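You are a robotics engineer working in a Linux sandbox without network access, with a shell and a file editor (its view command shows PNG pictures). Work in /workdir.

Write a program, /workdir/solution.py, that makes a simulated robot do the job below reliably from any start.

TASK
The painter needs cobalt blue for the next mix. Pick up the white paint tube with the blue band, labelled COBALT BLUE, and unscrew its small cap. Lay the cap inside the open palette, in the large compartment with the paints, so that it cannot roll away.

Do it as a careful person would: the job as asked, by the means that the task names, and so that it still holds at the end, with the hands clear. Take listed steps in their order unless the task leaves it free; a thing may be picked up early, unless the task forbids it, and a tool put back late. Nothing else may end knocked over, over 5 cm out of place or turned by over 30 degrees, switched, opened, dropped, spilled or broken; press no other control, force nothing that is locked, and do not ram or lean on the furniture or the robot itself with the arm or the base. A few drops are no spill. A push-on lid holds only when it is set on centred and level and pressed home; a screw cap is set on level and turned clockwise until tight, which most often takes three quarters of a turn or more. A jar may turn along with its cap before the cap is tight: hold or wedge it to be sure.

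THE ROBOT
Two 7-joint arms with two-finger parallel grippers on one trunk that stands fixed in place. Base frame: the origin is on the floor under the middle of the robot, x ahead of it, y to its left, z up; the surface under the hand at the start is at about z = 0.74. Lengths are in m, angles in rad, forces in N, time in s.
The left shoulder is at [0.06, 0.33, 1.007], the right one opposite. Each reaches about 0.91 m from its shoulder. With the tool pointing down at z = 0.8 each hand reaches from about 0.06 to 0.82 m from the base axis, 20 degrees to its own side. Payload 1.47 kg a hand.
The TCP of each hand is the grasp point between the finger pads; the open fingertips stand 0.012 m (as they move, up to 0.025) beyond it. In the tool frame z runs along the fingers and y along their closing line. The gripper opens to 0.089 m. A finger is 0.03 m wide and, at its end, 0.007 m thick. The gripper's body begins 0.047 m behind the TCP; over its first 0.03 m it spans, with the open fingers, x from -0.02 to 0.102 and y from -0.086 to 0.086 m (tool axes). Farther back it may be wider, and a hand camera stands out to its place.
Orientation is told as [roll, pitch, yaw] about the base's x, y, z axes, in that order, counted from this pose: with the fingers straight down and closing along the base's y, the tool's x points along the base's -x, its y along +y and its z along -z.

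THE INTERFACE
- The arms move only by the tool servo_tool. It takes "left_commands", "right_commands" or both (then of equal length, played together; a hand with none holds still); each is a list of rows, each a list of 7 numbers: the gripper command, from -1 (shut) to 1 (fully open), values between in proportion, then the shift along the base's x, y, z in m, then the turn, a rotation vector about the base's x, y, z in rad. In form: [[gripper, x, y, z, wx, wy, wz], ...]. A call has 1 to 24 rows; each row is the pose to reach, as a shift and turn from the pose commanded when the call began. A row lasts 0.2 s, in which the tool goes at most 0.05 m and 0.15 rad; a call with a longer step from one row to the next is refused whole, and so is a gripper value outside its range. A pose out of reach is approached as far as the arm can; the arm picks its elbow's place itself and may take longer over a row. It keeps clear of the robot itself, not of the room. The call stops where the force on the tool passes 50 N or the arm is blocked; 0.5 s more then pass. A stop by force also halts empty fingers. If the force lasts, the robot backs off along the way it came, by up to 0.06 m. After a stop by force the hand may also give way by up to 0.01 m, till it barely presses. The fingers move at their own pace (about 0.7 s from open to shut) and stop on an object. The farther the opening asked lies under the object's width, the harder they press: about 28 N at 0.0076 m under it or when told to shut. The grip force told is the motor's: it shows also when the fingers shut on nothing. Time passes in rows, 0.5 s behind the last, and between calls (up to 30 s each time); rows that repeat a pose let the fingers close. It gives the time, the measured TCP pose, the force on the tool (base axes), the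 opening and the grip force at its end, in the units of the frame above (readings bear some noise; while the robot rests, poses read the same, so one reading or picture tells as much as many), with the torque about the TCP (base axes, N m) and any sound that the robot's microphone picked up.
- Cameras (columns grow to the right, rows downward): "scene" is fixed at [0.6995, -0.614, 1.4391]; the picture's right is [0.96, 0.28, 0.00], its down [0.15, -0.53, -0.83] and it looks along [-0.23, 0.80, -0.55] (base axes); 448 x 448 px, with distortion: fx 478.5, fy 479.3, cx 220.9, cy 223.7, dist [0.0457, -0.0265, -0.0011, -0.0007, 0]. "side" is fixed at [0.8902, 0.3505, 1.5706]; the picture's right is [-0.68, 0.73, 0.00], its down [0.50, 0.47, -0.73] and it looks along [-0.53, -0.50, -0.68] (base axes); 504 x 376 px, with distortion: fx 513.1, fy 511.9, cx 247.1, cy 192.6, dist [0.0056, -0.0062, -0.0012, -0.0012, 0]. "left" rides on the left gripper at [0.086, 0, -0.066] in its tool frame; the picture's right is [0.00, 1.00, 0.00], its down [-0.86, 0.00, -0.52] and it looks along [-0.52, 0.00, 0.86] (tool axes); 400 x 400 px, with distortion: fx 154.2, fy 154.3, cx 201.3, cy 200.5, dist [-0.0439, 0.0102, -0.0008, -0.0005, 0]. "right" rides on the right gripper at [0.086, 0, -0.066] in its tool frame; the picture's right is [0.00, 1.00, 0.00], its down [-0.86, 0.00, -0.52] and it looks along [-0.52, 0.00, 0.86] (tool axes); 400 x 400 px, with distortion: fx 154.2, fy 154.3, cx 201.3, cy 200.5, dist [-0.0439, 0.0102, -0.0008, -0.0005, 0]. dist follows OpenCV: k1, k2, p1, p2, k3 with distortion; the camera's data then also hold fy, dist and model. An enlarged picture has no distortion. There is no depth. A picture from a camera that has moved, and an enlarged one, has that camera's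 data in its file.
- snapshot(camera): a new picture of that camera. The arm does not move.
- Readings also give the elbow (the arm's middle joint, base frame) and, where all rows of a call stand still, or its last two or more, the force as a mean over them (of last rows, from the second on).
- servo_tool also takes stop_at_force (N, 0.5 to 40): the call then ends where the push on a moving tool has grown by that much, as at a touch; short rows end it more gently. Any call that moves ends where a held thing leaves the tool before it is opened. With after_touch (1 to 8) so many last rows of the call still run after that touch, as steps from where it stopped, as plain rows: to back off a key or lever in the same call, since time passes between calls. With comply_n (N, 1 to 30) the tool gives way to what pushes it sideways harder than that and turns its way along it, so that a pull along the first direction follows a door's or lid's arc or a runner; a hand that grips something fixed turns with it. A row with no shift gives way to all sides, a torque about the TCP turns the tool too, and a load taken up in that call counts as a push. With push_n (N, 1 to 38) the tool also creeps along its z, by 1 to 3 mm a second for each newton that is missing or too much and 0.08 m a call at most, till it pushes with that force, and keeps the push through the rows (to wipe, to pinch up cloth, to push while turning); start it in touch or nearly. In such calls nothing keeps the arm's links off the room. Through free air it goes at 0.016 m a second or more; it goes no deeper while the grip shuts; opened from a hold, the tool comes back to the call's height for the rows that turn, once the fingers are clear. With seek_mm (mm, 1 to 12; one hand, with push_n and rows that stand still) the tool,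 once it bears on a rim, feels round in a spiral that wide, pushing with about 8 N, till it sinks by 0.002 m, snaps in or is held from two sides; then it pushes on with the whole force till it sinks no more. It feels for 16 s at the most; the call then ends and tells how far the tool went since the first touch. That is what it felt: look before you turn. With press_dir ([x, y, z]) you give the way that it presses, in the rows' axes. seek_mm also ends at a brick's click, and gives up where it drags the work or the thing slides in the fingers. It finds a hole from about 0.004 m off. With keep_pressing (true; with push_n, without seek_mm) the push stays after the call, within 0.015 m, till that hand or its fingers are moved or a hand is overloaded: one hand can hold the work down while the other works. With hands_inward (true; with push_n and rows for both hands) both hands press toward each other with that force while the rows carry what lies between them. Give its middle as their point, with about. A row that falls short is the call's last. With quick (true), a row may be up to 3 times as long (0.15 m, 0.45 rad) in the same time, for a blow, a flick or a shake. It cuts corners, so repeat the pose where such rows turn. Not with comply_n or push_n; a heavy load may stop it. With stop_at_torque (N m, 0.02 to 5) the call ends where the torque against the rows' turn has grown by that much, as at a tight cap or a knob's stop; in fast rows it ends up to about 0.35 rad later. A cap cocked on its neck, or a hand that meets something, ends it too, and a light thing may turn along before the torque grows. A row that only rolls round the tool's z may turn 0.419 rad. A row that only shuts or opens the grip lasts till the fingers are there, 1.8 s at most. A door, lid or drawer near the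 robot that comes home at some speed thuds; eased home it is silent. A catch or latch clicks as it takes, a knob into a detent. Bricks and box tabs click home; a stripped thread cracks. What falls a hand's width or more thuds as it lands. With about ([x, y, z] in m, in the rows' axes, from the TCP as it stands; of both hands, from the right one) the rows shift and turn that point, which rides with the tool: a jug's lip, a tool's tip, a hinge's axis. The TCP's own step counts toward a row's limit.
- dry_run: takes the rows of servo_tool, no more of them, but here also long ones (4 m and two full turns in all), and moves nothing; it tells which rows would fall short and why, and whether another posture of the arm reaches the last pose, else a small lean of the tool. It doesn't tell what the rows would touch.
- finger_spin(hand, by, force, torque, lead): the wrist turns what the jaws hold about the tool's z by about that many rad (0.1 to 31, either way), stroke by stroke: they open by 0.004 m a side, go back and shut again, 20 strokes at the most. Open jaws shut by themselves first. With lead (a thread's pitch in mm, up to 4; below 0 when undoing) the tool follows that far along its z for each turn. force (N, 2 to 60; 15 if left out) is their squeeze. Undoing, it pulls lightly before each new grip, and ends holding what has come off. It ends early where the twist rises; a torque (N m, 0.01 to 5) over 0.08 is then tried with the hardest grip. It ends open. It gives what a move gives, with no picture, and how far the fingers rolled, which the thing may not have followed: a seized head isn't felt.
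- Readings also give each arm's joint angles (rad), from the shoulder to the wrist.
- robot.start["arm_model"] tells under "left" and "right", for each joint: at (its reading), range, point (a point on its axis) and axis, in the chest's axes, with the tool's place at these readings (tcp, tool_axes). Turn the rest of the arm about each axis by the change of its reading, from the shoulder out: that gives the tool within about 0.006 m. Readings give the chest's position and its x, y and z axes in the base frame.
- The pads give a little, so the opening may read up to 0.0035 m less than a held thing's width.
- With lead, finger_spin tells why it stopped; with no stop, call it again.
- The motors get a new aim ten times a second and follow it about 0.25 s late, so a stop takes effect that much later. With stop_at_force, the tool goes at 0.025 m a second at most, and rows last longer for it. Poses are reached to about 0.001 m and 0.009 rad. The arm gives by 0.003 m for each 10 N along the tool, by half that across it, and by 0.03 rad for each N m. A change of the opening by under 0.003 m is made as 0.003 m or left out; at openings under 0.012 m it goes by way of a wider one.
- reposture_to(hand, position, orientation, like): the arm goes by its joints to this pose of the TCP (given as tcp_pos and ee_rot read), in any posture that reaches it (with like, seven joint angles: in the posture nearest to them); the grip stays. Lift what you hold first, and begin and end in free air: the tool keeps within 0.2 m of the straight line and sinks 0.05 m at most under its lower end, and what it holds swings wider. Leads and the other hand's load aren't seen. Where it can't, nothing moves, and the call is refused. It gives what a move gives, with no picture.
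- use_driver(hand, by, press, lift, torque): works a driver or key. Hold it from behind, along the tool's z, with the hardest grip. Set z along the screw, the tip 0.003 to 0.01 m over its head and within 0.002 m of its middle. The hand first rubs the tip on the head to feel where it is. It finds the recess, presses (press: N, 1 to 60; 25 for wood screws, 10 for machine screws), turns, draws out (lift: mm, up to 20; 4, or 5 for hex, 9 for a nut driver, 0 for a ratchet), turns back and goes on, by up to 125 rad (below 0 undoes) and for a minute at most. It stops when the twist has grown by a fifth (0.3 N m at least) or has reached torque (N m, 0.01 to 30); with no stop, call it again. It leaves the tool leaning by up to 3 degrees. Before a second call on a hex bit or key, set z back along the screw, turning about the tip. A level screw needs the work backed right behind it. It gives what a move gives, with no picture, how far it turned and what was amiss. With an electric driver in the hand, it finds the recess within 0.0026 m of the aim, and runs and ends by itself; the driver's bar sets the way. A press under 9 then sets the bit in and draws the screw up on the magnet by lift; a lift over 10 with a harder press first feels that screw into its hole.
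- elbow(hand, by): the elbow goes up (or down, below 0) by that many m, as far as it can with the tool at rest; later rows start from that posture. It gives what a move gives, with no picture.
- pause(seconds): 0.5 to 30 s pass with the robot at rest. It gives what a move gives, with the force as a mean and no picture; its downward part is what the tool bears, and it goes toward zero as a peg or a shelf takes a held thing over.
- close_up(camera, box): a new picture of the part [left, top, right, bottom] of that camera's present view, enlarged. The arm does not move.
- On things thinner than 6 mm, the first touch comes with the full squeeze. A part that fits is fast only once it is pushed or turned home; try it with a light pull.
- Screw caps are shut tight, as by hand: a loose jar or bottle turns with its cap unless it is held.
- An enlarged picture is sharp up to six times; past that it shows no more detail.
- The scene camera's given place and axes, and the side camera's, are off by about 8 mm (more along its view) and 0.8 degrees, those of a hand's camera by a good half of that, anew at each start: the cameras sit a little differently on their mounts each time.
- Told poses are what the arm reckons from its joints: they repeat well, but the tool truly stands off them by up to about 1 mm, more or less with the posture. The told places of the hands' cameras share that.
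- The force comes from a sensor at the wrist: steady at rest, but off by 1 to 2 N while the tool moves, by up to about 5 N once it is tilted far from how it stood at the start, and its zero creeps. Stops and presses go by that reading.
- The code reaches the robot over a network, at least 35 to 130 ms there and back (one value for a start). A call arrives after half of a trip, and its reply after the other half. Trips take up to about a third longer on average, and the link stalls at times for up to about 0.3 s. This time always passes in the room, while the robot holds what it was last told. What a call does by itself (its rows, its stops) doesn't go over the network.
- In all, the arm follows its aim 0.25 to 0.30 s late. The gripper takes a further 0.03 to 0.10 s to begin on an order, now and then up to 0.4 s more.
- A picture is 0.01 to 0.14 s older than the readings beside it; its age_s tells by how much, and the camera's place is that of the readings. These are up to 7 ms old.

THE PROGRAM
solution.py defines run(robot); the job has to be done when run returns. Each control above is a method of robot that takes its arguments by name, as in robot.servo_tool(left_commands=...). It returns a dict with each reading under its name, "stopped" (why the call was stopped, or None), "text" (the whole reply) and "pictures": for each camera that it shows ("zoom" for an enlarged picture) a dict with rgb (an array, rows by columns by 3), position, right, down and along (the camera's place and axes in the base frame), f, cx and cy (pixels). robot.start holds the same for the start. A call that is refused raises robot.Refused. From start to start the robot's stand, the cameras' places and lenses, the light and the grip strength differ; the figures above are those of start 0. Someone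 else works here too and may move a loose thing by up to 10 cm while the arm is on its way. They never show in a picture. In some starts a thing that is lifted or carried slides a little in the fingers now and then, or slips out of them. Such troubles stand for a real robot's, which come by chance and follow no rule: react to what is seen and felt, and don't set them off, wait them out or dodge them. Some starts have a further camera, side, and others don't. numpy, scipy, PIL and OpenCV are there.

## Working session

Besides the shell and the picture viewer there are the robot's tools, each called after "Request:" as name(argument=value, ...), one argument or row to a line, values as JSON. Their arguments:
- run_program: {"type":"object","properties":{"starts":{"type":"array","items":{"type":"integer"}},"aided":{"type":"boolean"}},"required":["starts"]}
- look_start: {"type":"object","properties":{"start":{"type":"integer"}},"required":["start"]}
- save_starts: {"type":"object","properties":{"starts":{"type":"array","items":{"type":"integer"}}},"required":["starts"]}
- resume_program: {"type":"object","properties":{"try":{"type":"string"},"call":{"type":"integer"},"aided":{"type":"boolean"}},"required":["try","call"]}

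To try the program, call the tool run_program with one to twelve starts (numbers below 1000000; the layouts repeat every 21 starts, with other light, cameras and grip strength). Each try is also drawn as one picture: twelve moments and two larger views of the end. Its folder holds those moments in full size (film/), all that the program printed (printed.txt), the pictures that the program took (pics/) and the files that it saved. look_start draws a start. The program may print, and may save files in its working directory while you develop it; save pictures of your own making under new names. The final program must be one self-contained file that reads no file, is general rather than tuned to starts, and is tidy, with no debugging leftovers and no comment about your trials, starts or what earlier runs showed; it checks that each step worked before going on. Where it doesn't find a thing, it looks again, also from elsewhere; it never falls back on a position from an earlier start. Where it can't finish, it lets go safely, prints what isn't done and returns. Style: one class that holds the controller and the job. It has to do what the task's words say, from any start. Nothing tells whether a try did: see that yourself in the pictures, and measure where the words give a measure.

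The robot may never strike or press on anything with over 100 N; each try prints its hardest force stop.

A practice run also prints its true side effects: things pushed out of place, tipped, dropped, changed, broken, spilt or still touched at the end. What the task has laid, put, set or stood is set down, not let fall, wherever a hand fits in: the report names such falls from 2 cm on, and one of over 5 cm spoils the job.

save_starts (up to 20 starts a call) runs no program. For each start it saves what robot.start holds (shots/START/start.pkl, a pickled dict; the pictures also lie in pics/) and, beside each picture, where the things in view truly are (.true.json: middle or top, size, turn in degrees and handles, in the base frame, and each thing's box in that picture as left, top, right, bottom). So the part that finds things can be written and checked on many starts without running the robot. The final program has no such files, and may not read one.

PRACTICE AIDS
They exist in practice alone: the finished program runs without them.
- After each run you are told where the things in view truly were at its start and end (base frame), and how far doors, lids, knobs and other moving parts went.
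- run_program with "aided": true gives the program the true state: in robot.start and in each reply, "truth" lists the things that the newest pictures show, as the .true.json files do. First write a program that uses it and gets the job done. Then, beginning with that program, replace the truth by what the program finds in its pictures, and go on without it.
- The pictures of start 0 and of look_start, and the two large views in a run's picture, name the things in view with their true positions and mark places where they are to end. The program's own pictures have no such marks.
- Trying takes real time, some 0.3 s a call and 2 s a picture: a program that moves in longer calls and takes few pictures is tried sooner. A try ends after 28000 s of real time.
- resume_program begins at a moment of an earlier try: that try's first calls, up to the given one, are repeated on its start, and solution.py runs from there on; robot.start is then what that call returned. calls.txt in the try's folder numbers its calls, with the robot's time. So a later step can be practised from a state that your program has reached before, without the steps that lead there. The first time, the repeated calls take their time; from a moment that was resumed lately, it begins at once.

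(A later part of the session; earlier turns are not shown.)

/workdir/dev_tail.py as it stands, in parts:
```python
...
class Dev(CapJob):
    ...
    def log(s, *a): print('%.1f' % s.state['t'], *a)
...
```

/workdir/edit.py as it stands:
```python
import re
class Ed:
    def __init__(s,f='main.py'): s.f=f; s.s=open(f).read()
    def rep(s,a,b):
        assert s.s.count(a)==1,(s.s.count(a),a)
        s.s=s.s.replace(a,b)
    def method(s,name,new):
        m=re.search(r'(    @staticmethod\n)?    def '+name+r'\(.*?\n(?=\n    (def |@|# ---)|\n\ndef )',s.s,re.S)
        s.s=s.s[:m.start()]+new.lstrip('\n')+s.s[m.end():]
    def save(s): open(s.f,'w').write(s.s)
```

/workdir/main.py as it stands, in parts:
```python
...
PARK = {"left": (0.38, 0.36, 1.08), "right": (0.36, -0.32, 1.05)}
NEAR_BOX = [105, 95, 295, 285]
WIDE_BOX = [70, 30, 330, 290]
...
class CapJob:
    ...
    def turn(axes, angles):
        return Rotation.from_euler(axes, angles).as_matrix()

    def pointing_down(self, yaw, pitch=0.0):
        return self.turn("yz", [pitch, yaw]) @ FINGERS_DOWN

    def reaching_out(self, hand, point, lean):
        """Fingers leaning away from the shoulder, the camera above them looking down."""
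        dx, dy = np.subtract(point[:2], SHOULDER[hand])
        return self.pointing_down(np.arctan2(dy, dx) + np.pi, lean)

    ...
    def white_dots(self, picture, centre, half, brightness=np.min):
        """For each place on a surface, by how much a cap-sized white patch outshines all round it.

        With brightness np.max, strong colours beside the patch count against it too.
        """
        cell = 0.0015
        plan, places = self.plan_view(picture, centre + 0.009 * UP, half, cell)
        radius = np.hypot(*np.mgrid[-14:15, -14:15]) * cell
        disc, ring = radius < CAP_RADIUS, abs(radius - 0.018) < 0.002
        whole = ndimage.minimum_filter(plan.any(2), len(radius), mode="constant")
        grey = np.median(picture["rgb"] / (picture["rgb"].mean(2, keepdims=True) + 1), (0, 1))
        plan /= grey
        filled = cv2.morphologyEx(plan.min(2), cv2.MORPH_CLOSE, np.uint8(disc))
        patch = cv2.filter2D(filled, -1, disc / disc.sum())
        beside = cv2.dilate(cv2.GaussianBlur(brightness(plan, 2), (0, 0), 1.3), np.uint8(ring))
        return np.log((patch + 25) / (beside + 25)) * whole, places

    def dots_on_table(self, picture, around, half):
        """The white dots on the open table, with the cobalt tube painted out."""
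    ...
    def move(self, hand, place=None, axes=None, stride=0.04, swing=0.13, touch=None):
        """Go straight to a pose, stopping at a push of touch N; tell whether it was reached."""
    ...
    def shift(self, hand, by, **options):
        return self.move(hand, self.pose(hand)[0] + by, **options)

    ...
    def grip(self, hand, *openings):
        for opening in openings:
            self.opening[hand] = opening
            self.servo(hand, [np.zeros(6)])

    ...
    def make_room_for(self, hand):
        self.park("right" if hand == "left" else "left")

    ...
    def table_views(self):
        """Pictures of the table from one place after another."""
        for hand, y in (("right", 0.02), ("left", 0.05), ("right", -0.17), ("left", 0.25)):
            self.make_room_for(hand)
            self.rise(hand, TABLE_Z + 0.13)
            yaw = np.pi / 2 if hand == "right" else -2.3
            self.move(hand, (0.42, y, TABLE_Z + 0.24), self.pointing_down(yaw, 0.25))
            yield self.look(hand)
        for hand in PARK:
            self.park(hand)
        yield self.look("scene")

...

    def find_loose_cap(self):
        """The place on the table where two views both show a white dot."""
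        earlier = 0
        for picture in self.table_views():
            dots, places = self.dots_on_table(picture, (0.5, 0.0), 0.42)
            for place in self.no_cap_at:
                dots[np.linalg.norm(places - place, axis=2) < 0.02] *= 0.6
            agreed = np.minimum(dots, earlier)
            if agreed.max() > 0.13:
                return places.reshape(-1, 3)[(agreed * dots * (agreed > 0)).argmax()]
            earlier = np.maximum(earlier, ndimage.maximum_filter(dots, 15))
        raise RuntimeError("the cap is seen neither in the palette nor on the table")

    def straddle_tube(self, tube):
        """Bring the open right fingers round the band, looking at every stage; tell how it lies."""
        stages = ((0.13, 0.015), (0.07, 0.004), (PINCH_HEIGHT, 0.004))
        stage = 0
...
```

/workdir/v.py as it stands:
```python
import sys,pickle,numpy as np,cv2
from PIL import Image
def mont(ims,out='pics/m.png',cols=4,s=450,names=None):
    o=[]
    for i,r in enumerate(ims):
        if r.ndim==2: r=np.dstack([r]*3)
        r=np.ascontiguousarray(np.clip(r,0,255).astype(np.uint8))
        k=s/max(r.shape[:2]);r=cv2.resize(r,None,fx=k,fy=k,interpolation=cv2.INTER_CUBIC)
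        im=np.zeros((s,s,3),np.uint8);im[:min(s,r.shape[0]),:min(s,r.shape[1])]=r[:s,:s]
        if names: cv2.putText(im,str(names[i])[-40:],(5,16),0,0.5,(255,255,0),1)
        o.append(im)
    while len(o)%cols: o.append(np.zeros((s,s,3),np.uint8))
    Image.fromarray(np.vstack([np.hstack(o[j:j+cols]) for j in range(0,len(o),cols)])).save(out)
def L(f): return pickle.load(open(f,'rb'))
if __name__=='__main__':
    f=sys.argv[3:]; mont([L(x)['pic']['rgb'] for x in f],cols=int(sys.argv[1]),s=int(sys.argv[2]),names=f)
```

View /workdir/pics/m.png

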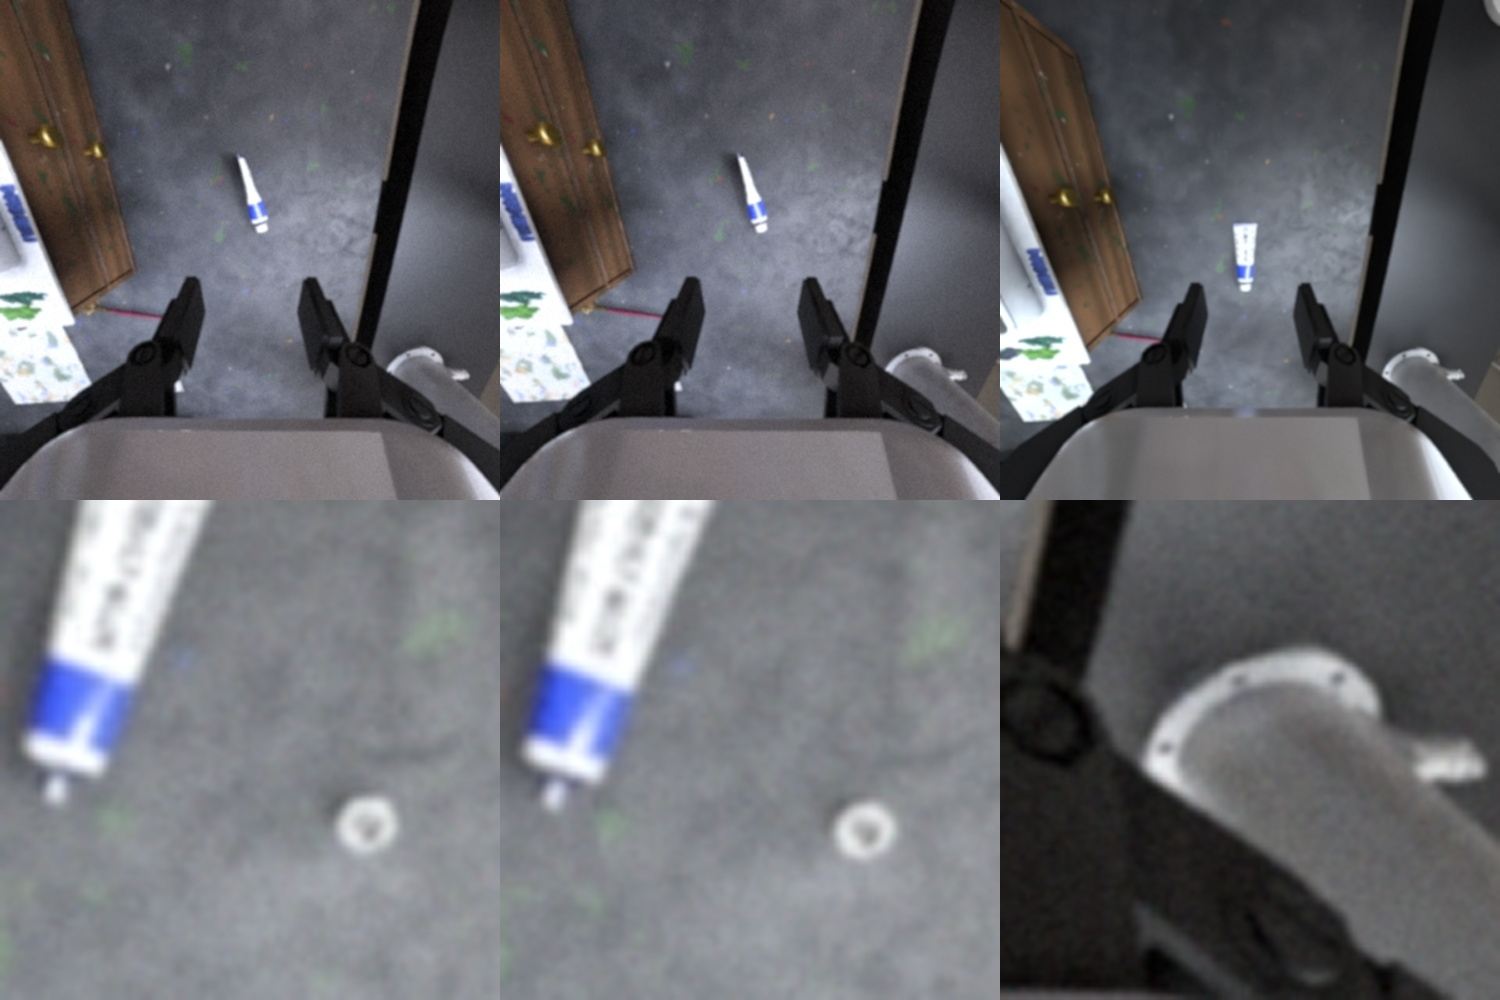

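```bash
cd /workdir; python3 - <<'E'
from edit import *
e=Ed()
e.rep('''filled = cv2.morphologyEx(plan.min(2), cv2.MORPH_CLOSE, np.uint8(disc))
        patch = cv2.filter2D(filled, -1, disc / disc.sum())''',"patch = cv2.filter2D(plan.min(2), -1, disc / disc.sum())")
e.rep('''        return np.log((patch + 25)''','''        beside = np.maximum(beside, 0.8 * np.median(picture["rgb"][:200]))
        return np.log((patch + 25)''')
e.rep('(("right", 0.02), ("left", 0.05), ("right", -0.17), ("left", 0.25))','(("right", 0.06), ("left", -0.03), ("right", -0.15), ("left", 0.2))')
e.method('find_loose_cap','''
    def find_loose_cap(self):
        """The place on the table where two views both show a white dot."""
        earlier = 0
        for picture in self.table_views():
            if "hand" in picture:
                picture["rgb"] = picture["rgb"][:FINGERTIP_ROW]
            dots, places = self.dots_on_table(picture, (0.6, 0.0), 0.42)
            for place in self.no_cap_at:
                dots[np.linalg.norm(places - place, axis=2) < 0.02] *= 0.5
            agreed = (dots + earlier) * (np.minimum(dots, earlier) > 0.08)
            if agreed.max() > 0.28:
                return places.reshape(-1, 3)[agreed.argmax()]
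            earlier = np.maximum(earlier, ndimage.maximum_filter(dots, 15))
        raise RuntimeError("the cap is seen neither in the palette nor on the table")
''')
e.rep("NEAR_BOX = [105","FINGERTIP_ROW = 235        # in a hand camera's picture\nNEAR_BOX = [105")
e.save()
E
python3 - <<'E'
from v import *
print('STARTS =',{tuple(L(f'shots/{i}/start.pkl')['left_tcp_pos'][:2]):i for i in range(32)},file=open('starts.py','w'))
E
cat > faults.py <<'E'
class Faulty(Dev):
    def setup(s, tubes, caps): s.tubes = list(tubes); s.caps = list(caps); return s
    def pick_tube(s):
        r = super().pick_tube()
        if r and s.tubes:
            x, y, z, yaw, roll = s.tubes.pop(0); s.log('## FAULT tube', x, y, z, yaw, roll)
            s.move('right', [0.44, 0, 0.85], s.pointing_down(np.pi / 2))
            s.move('right', [x, y, 0.85], s.pointing_down(np.radians(yaw)))
            s.move('right', [x, y, z], s.pointing_down(np.radians(yaw)) @ s.turn('x', np.radians(roll)), touch=5)
            s.grip('right', 0.058); return False
        return r
    def lay_cap(s):
        if s.caps:
            x, y, z, lean = s.caps.pop(0); h = s.cap_hand; s.log('## FAULT cap', x, y, z, lean); s.make_room_for(h)
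            A = s.reaching_out(h, [x, y], np.radians(lean)) if lean > 0 else s.pointing_down(0.087, np.radians(lean))
            s.move(h, [min(x, 0.5), y, max(z, 0.95)], A, 0.03); s.move(h, [x, y, z], A, touch=3)
            s.grip(h, 0.035); s.shift(h, -0.04 * A[:, 2]); return
        return super().lay_cap()
def run(robot):
    k = min(STARTS, key=lambda p: np.linalg.norm(np.subtract(p, robot.start['left_tcp_pos'][:2])))
    Faulty(robot).setup(*PLAN.get(STARTS[k], ([], []))).run(); print(' ' * 3000)
E
cat > plan.py <<'E'
PLAN = {
 9: ([(0.50, 0.08, 0.775, -90, 0)], [(0.52, -0.1, 0.96, 35)]),
 12: ([(0.40, -0.05, 0.775, 52, 0)], [(0.44, 0.2, 0.93, 35), (0.58, -0.06, 0.96, 35)]),
 14: ([(0.53, 0.03, 0.775, 90, 0)], [(0.615, -0.03, 0.77, -22), (0.76, -0.12, 0.965, 35)]),
 15: ([(0.42, 0.0, 0.775, 185, 0), (0.42, 0.0, 0.775, 0, 0)], [(0.40, 0.0, 0.775, 0)]),
}
E
cat main.py dev_tail.py starts.py faults.py plan.py > solution.py
cat > brief.sh <<'E'
#!/bin/bash
for d in "$@"; do echo "--- $d"; grep -hE "##|Done|Not done|left the tool|== (straddle|pick_tube|twist|find_loose|cap_in|tip)|Error|Traceback" $d/printed.txt | sed 's/ j7.* w / w /; s/stopped in row.*left the tool.*/LEFT/' | cut -c1-110 | tr '\n' ';' | sed 's/== //g'; echo; done
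E
chmod +x brief.sh
```

```text
(no output)
```

Request:
run_program(
  starts=[9,12,14,15],
  aided=true,
)

```text
start 9: the program ran to its end; ended at 385 s after 179 calls; force stops 0; side effects: none; picture: runs/014_start9/film.png
truly, at the start (base frame, m): paint tube middle [0.48, 0.004, 0.748], turned -180.0 degrees; tube cap middle [0.48, 0.059, 0.756], turned -180.0 degrees
truly, at the end (base frame, m): paint tube middle [0.481, 0.006, 0.748], turned 180.0 degrees; water mister middle [0.62, 0.54, 0.852], turned -90.0 degrees
truly, parts that move: upper paint drawer slides from 0 (shut) to 155 (open) mm: 0 at the start, 0 to 0 on the way, 0 at the end; palette lid turns from 0 (shut) to 109 (open) degrees: 109 at the start, 109 to 109 on the way, 109 at the end; lower paint drawer slides from 0 (shut) to 155 (open) mm: 0 at the start, 0 to 0 on the way, 0 at the end; water mister trigger turns from 0 (shut) to 20 (open) degrees: -0 at the start, -0 to -0 on the way, -0 at the end; bucket handle turns from -36 (shut) to 100 (open) degrees: -36 at the start, -36 to -36 on the way, -36 at the end

start 12: the program ran to its end; ended at 288 s after 143 calls; force stops 0; side effects: tube cobalt/cap was dropped, not set down; picture: runs/014_start12/film.png
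truly, at the start (base frame, m): paint tube middle [0.43, 0.054, 0.748], turned -180.0 degrees; tube cap middle [0.43, 0.109, 0.756], turned -180.0 degrees
truly, at the end (base frame, m): paint tube middle [0.43, 0.05, 0.748], turned 178.0 degrees; tube cap middle [0.442, -0.412, 0.749], turned 71.0 degrees; water mister middle [0.57, 0.59, 0.852], turned -90.0 degrees; paint tube middle [0.636, 0.434, 0.748], turned 98.0 degrees; rigger brush middle [0.761, -0.207, 0.914], turned 5.0 degrees
truly, parts that move: upper paint drawer slides from 0 (shut) to 155 (open) mm: 0 at the start, 0 to 0 on the way, 0 at the end; palette lid turns from 0 (shut) to 109 (open) degrees: 109 at the start, 109 to 109 on the way, 109 at the end; lower paint drawer slides from 0 (shut) to 155 (open) mm: 0 at the start, 0 to 0 on the way, -0 at the end; easel frame turns from 0 (shut) to 7 (open) degrees: 0 at the start, 0 to 0 on the way, 0 at the end

start 14: the program ran to its end; ended at 233 s after 111 calls; force stops 0; side effects: none; picture: runs/014_start14/film.png
truly, at the start (base frame, m): paint tube middle [0.43, 0.004, 0.748], turned -180.0 degrees; tube cap middle [0.43, 0.059, 0.756], turned -180.0 degrees
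truly, at the end (base frame, m): paint tube middle [0.43, 0.005, 0.748], turned -180.0 degrees; rigger brush middle [0.761, -0.257, 0.914], turned 5.0 degrees; detail brush middle [0.769, -0.266, 0.901], turned 5.0 degrees
truly, parts that move: upper paint drawer slides from 0 (shut) to 155 (open) mm: 0 at the start, 0 to 0 on the way, 0 at the end; palette lid turns from 0 (shut) to 109 (open) degrees: 109 at the start, 109 to 109 on the way, 109 at the end; lower paint drawer slides from 0 (shut) to 155 (open) mm: 0 at the start, 0 to 0 on the way, 0 at the end

start 15: the program ran to its end; ended at 310 s after 144 calls; force stops 0; side effects: none; picture: runs/014_start15/film.png
truly, at the start (base frame, m): paint tube middle [0.43, 0.004, 0.748], turned -180.0 degrees; tube cap middle [0.43, 0.059, 0.756], turned -180.0 degrees
truly, at the end (base frame, m): paint tube middle [0.429, 0.005, 0.748], turned -180.0 degrees; water mister middle [0.57, 0.54, 0.852], turned -90.0 degrees; paint tube middle [0.636, 0.384, 0.748], turned 98.0 degrees; rigger brush middle [0.761, -0.257, 0.914], turned 5.0 degrees
truly, parts that move: upper paint drawer slides from 0 (shut) to 155 (open) mm: 0 at the start, 0 to 0 on the way, 0 at the end; palette lid turns from 0 (shut) to 109 (open) degrees: 109 at the start, 109 to 109 on the way, 109 at the end; lower paint drawer slides from 0 (shut) to 155 (open) mm: 0 at the start, 0 to 0 on the way, 0 at the end
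```

```bash
cd /workdir; ./brief.sh runs/014_*
```

```text
--- runs/014_start12
33.2 straddle_tube flat;38.4 move right False [0.4388, 0.0108, 0.7909] w 0.014 0.0  tube [31.9 -4.4 41.8] 176.0 84  cap [-22.1  -7.3  ;38.4 pick_tube False;50.2 straddle_tube flat;56.6 pick_tube True;56.6 ## FAULT tube 0.4 -0.05 0.775 52 0;61.9 move right False [0.4003, -0.0497, 0.8301] w 0.0136 0.1   cap [17.5 31.5 74. ] 156.0 82 LEFT;74.9 straddle_tube flat;83.5 pick_tube True;101.7 straddle_cap True;159.1 twist_cap_off True;171.0 ## FAULT cap 0.44 0.2 0.93 35;192.8 cap_in_palette False;217.1 find_loose_cap [0.5835 0.1575 0.749 ];242.8 ## FAULT cap 0.58 -0.06 0.96 35;257.6 cap_in_palette False;Not done: laying the cap in the palette (the cap is seen neither in the palette nor on the table).;
--- runs/014_start14
33.0 straddle_tube flat;39.3 pick_tube True;39.3 ## FAULT tube 0.53 0.03 0.775 90 0;64.9 straddle_tube flat;72.1 pick_tube True;89.8 straddle_cap True;134.7 twist_cap_off True;146.7 ## FAULT cap 0.615 -0.03 0.77 -22;168.2 cap_in_palette False;183.0 find_loose_cap [0.5985 0.054  0.749 ];209.6 ## FAULT cap 0.76 -0.12 0.965 35;229.7 cap_in_palette True;Done: the cap is unscrewed and lies in the palette's large compartment.;
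--- runs/014_start15
33.4 straddle_tube flat;40.2 pick_tube True;40.2 ## FAULT tube 0.42 0.0 0.775 185 0;67.1 straddle_tube flat;77.0 pick_tube True;77.0 ## FAULT tube 0.42 0.0 0.775 0 0;119.8 straddle_tube flat;137.3 pick_tube True;154.9 straddle_cap True;201.3 twist_cap_off True;213.2 ## FAULT cap 0.4 0.0 0.775 0;233.3 cap_in_palette False;256.6 find_loose_cap [0.3495 0.327  0.749 ];Not done: laying the cap in the palette (the cap could not be brought to the palette).;
--- runs/014_start9
33.1 straddle_tube flat;39.8 pick_tube True;39.8 ## FAULT tube 0.5 0.08 0.775 -90 0;75.0 straddle_tube flat;84.8 move right False [0.4494, 0.0214, 0.7908] w 0.0145 0.5  tube [ 44.4 -16.8  42.7] -134.0 82  cap [-8.2 -0.;84.8 pick_tube False;97.5 straddle_tube flat;105.7 pick_tube True;122.7 straddle_cap True;181.5 twist_cap_off True;193.3 ## FAULT cap 0.52 -0.1 0.96 35;212.7 cap_in_palette False;234.9 find_loose_cap [ 0.7005 -0.297   0.749 ];266.3 cap_in_palette False;282.6 find_loose_cap [ 0.7005 -0.2955  0.749 ];312.0 cap_in_palette False;329.1 find_loose_cap [ 0.7005 -0.2955  0.749 ];359.3 cap_in_palette False;Not done: laying the cap in the palette (the cap is seen neither in the palette nor on the table).;
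```

```bash
cd /workdir; f(){ sed 's/ F \[[^]]*\] Tz [-0-9.]*//; s/stopped in row \([0-9]*\) ([a-z ]*)//' | cut -c1-170; }; sed -n '/## FAULT cap/,$p' runs/014_start9/printed.txt | grep -A9 -m1 "== find_loose" | f; echo; sed -n '/## FAULT cap/,$p' runs/014_start15/printed.txt | head -8 | f;  grep -A19 "== find_loose" runs/014_start15/printed.txt | f; echo;  sed -n '/## FAULT cap/,$p' runs/014_start14/printed.txt | head -6 | f; grep -A11 "== find_loose" runs/014_start14/printed.txt | f; echo; sed -n '/## FAULT cap 0.58/,$p' runs/014_start12/printed.txt | grep LOOK | f
```

```text
234.9 == find_loose_cap [ 0.7005 -0.297   0.749 ]
237.0 grip right [0.04] [0.4192, -0.1507, 0.9797] j7 2.21 w 0.04 0.1   
246.6 move right True [0.6108, -0.3039, 0.9722] j7 -2.522 w 0.04 0.0   
254.5 move right True [0.6787, -0.2992, 0.804] j7 -2.367 w 0.04 0.1   cap [ 2.4  1.4 58.3] 140.0 90  
254.5 LOOK 30_pick_cap_right {'paint tube': [0.481, 0.006, 0.748], 'tube cap': [0.698, -0.296, 0.749]}
255.8 move right True [0.6595, -0.3002, 0.851] j7 -2.407 w 0.04 0.0   
257.0 move right True [0.6099, -0.3009, 0.8809] j7 -2.395 w 0.04 0.0   
257.0 == pick_cap None
258.8 move right True [0.61, -0.3007, 0.9818] j7 -2.529 w 0.04 0.0   
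259.6 grip right [0.04] [0.6101, -0.3004, 0.9815] j7 -2.529 w 0.04 0.0   

213.2 ## FAULT cap 0.4 0.0 0.775 0
216.1 move right True [0.3601, -0.3209, 1.0501] j7 1.709 w 0.0581 0.0   
219.6 move left False [0.4022, 0.0133, 0.9491] j7 3.061 w 0.0176 26.9   cap [ 0.1  0.6 19.1] 6.0 4  
221.4 move left False [0.4011, 0.013, 0.9414] j7 3.058 w 0.0176 27.2   cap [ 0.  -0.3 18.4] 6.0 3  
222.4 grip left [0.035] [0.4011, 0.013, 0.9414] j7 3.058 w 0.0343 0.0   thud
223.5 move left True [0.4014, 0.0136, 0.9814] j7 3.049 w 0.0343 0.0   
224.6 grip left [0.04] [0.4012, 0.0136, 0.9817] j7 3.049 w 0.0396 0.1   
231.9 move left True [0.6691, -0.0656, 1.0493] j7 -0.459 w 0.0396 0.0   
256.6 == find_loose_cap [0.3495 0.327  0.749 ]
257.9 grip left [0.04] [0.4198, 0.2002, 0.98] j7 0.25 w 0.0396 0.0   
262.3 move left True [0.3495, 0.3267, 0.989] j7 2.049 w 0.0396 0.1   
270.2 move left True [0.3492, 0.3274, 0.8087] j7 2.274 w 0.0396 0.1   cap [-1.4 -0.8 62.7] 12.0 180  
270.2 LOOK 31_pick_cap_left {'paint tube': [0.429, 0.005, 0.748], 'tube cap': [0.351, 0.327, 0.746]}
274.3 move left False [0.3536, 0.3272, 0.7644] j7 2.293 w 0.0396 0.1   cap [ 2.6  0.  18.4] 12.0 180 : the force on the tool changed by as much as was asked; the commande
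275.2 move left True [0.3536, 0.3272, 0.7661] j7 2.293 w 0.0396 0.1   cap [ 2.5 -0.  20.1] 12.0 180  
277.5 grip left [0.024 0.   ] [0.3536, 0.3272, 0.7661] j7 2.293 w 0.0176 26.4   cap [ 2.5 -0.  20.1] 12.0 180  
278.8 move left True [0.3533, 0.3277, 0.816] j7 2.279 w 0.0176 27.0   cap [ 2.3 -0.5 21. ] 12.0 180  
279.9 move left True [0.3535, 0.3275, 0.8473] j7 2.269 w 0.0176 26.7   cap [ 2.5 -0.3 21.3] 12.0 180  
279.9 == pick_cap None
279.9 == free_spot [ 0.7831 -0.109   0.8996]
284.4 move left False [0.4175, 0.1056, 0.9097] j7 0.89 w 0.0176 27.0   cap [ 2.1 -0.3 20.7] -102.0 160  
284.4 == lay_cap None
284.4 == free_spot [ 0.7831 -0.109   0.8996]
285.2 move left False [0.4173, 0.1057, 0.9096] j7 0.89 w 0.0176 27.0   cap [ 2.  -0.  20.7] -102.0 160  
285.2 == lay_cap None
285.2 == free_spot [ 0.7831 -0.109   0.8996]
286.1 move left False [0.4174, 0.1056, 0.9096] j7 0.89 w 0.0176 27.1   cap [ 2.1 -0.2 20.6] -102.0 160  
286.1 == lay_cap None

146.7 ## FAULT cap 0.615 -0.03 0.77 -22
150.3 move right True [0.3603, -0.319, 1.0505] j7 1.71 w 0.0576 0.1   
153.9 move left False [0.4888, 0.0192, 0.9439] j7 3.06 w 0.0171 27.8   cap [ 1.1 -1.5 15.7] 6.0 20  
155.2 move left False [0.4991, 0.0138, 0.9288] j7 3.058 w 0.0171 28.1   cap [ 1.2 -1.3 15.5] 5.0 19  
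156.2 grip left [0.035] [0.4996, 0.0149, 0.9291] j7 3.056 w 0.0345 0.1   thud
157.2 move left False [0.4904, 0.0128, 0.9452] j7 3.058 w 0.0345 0.1   
183.0 == find_loose_cap [0.5985 0.054  0.749 ]
184.3 grip left [0.04] [0.42, -0.0294, 0.9798] j7 0.831 w 0.0396 0.0   
191.7 move left True [0.5105, 0.0458, 0.972] j7 -3.056 w 0.0396 0.1   
199.5 move left True [0.5764, 0.0534, 0.8048] j7 -3.06 w 0.0396 0.1   cap [ 2.1 -4.1 62.5] -13.0 0  
199.5 LOOK 24_pick_cap_left {'paint tube': [0.43, 0.005, 0.748], 'tube cap': [0.598, 0.051, 0.746]}
200.4 move left True [0.5707, 0.052, 0.8041] j7 -3.053 w 0.0396 0.1   cap [-3.6 -3.  64. ] -13.0 0  
200.4 LOOK 25_pick_cap_left {'paint tube': [0.43, 0.005, 0.748], 'tube cap': [0.598, 0.051, 0.746]}
204.1 move left False [0.586, 0.0523, 0.7677] j7 -2.873 w 0.0393 0.1   cap [-2.9 -2.3 24.6] -13.0 0 : the force on the tool changed by as much as was asked; the commanded
204.9 move left True [0.5856, 0.0519, 0.7697] j7 -2.871 w 0.0396 0.1   cap [-2.5 -2.  26.6] -13.0 0  
207.1 grip left [0.024 0.   ] [0.5861, 0.0526, 0.7698] j7 -2.873 w 0.0177 27.7   cap [-2.1 -0.6 26.5] -13.0 0  
208.5 move left True [0.5676, 0.0508, 0.8161] j7 -2.808 w 0.0177 27.7   cap [-1.5 -0.8 26.6] -13.0 0  
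209.6 move left True [0.5177, 0.0514, 0.8459] j7 -2.695 w 0.0177 27.7   cap [-1.5 -0.4 26.4] -13.0 0  

256.1 LOOK 32_cap_in_palette_left {'paint tube': [0.43, 0.05, 0.748], 'tube cap': [0.442, -0.412, 0.749]}
257.6 LOOK 33_cap_in_palette_left {'paint tube': [0.43, 0.05, 0.748], 'tube cap': [0.442, -0.412, 0.749]}
265.2 LOOK 34_table_views_right {'paint tube': [0.43, 0.05, 0.748]}
272.8 LOOK 35_table_views_left {'paint tube': [0.43, 0.05, 0.748], 'tube cap': [0.442, -0.412, 0.749]}
279.5 LOOK 36_table_views_right {'paint tube': [0.43, 0.05, 0.748], 'tube cap': [0.442, -0.412, 0.749]}
284.8 LOOK 37_table_views_left {'paint tube': [0.43, 0.05, 0.748], 'tube cap': [0.442, -0.412, 0.749]}
287.8 LOOK 38_table_views_scene {'paint tube': [0.43, 0.05, 0.748], 'tube cap': [0.442, -0.412, 0.749]}
```

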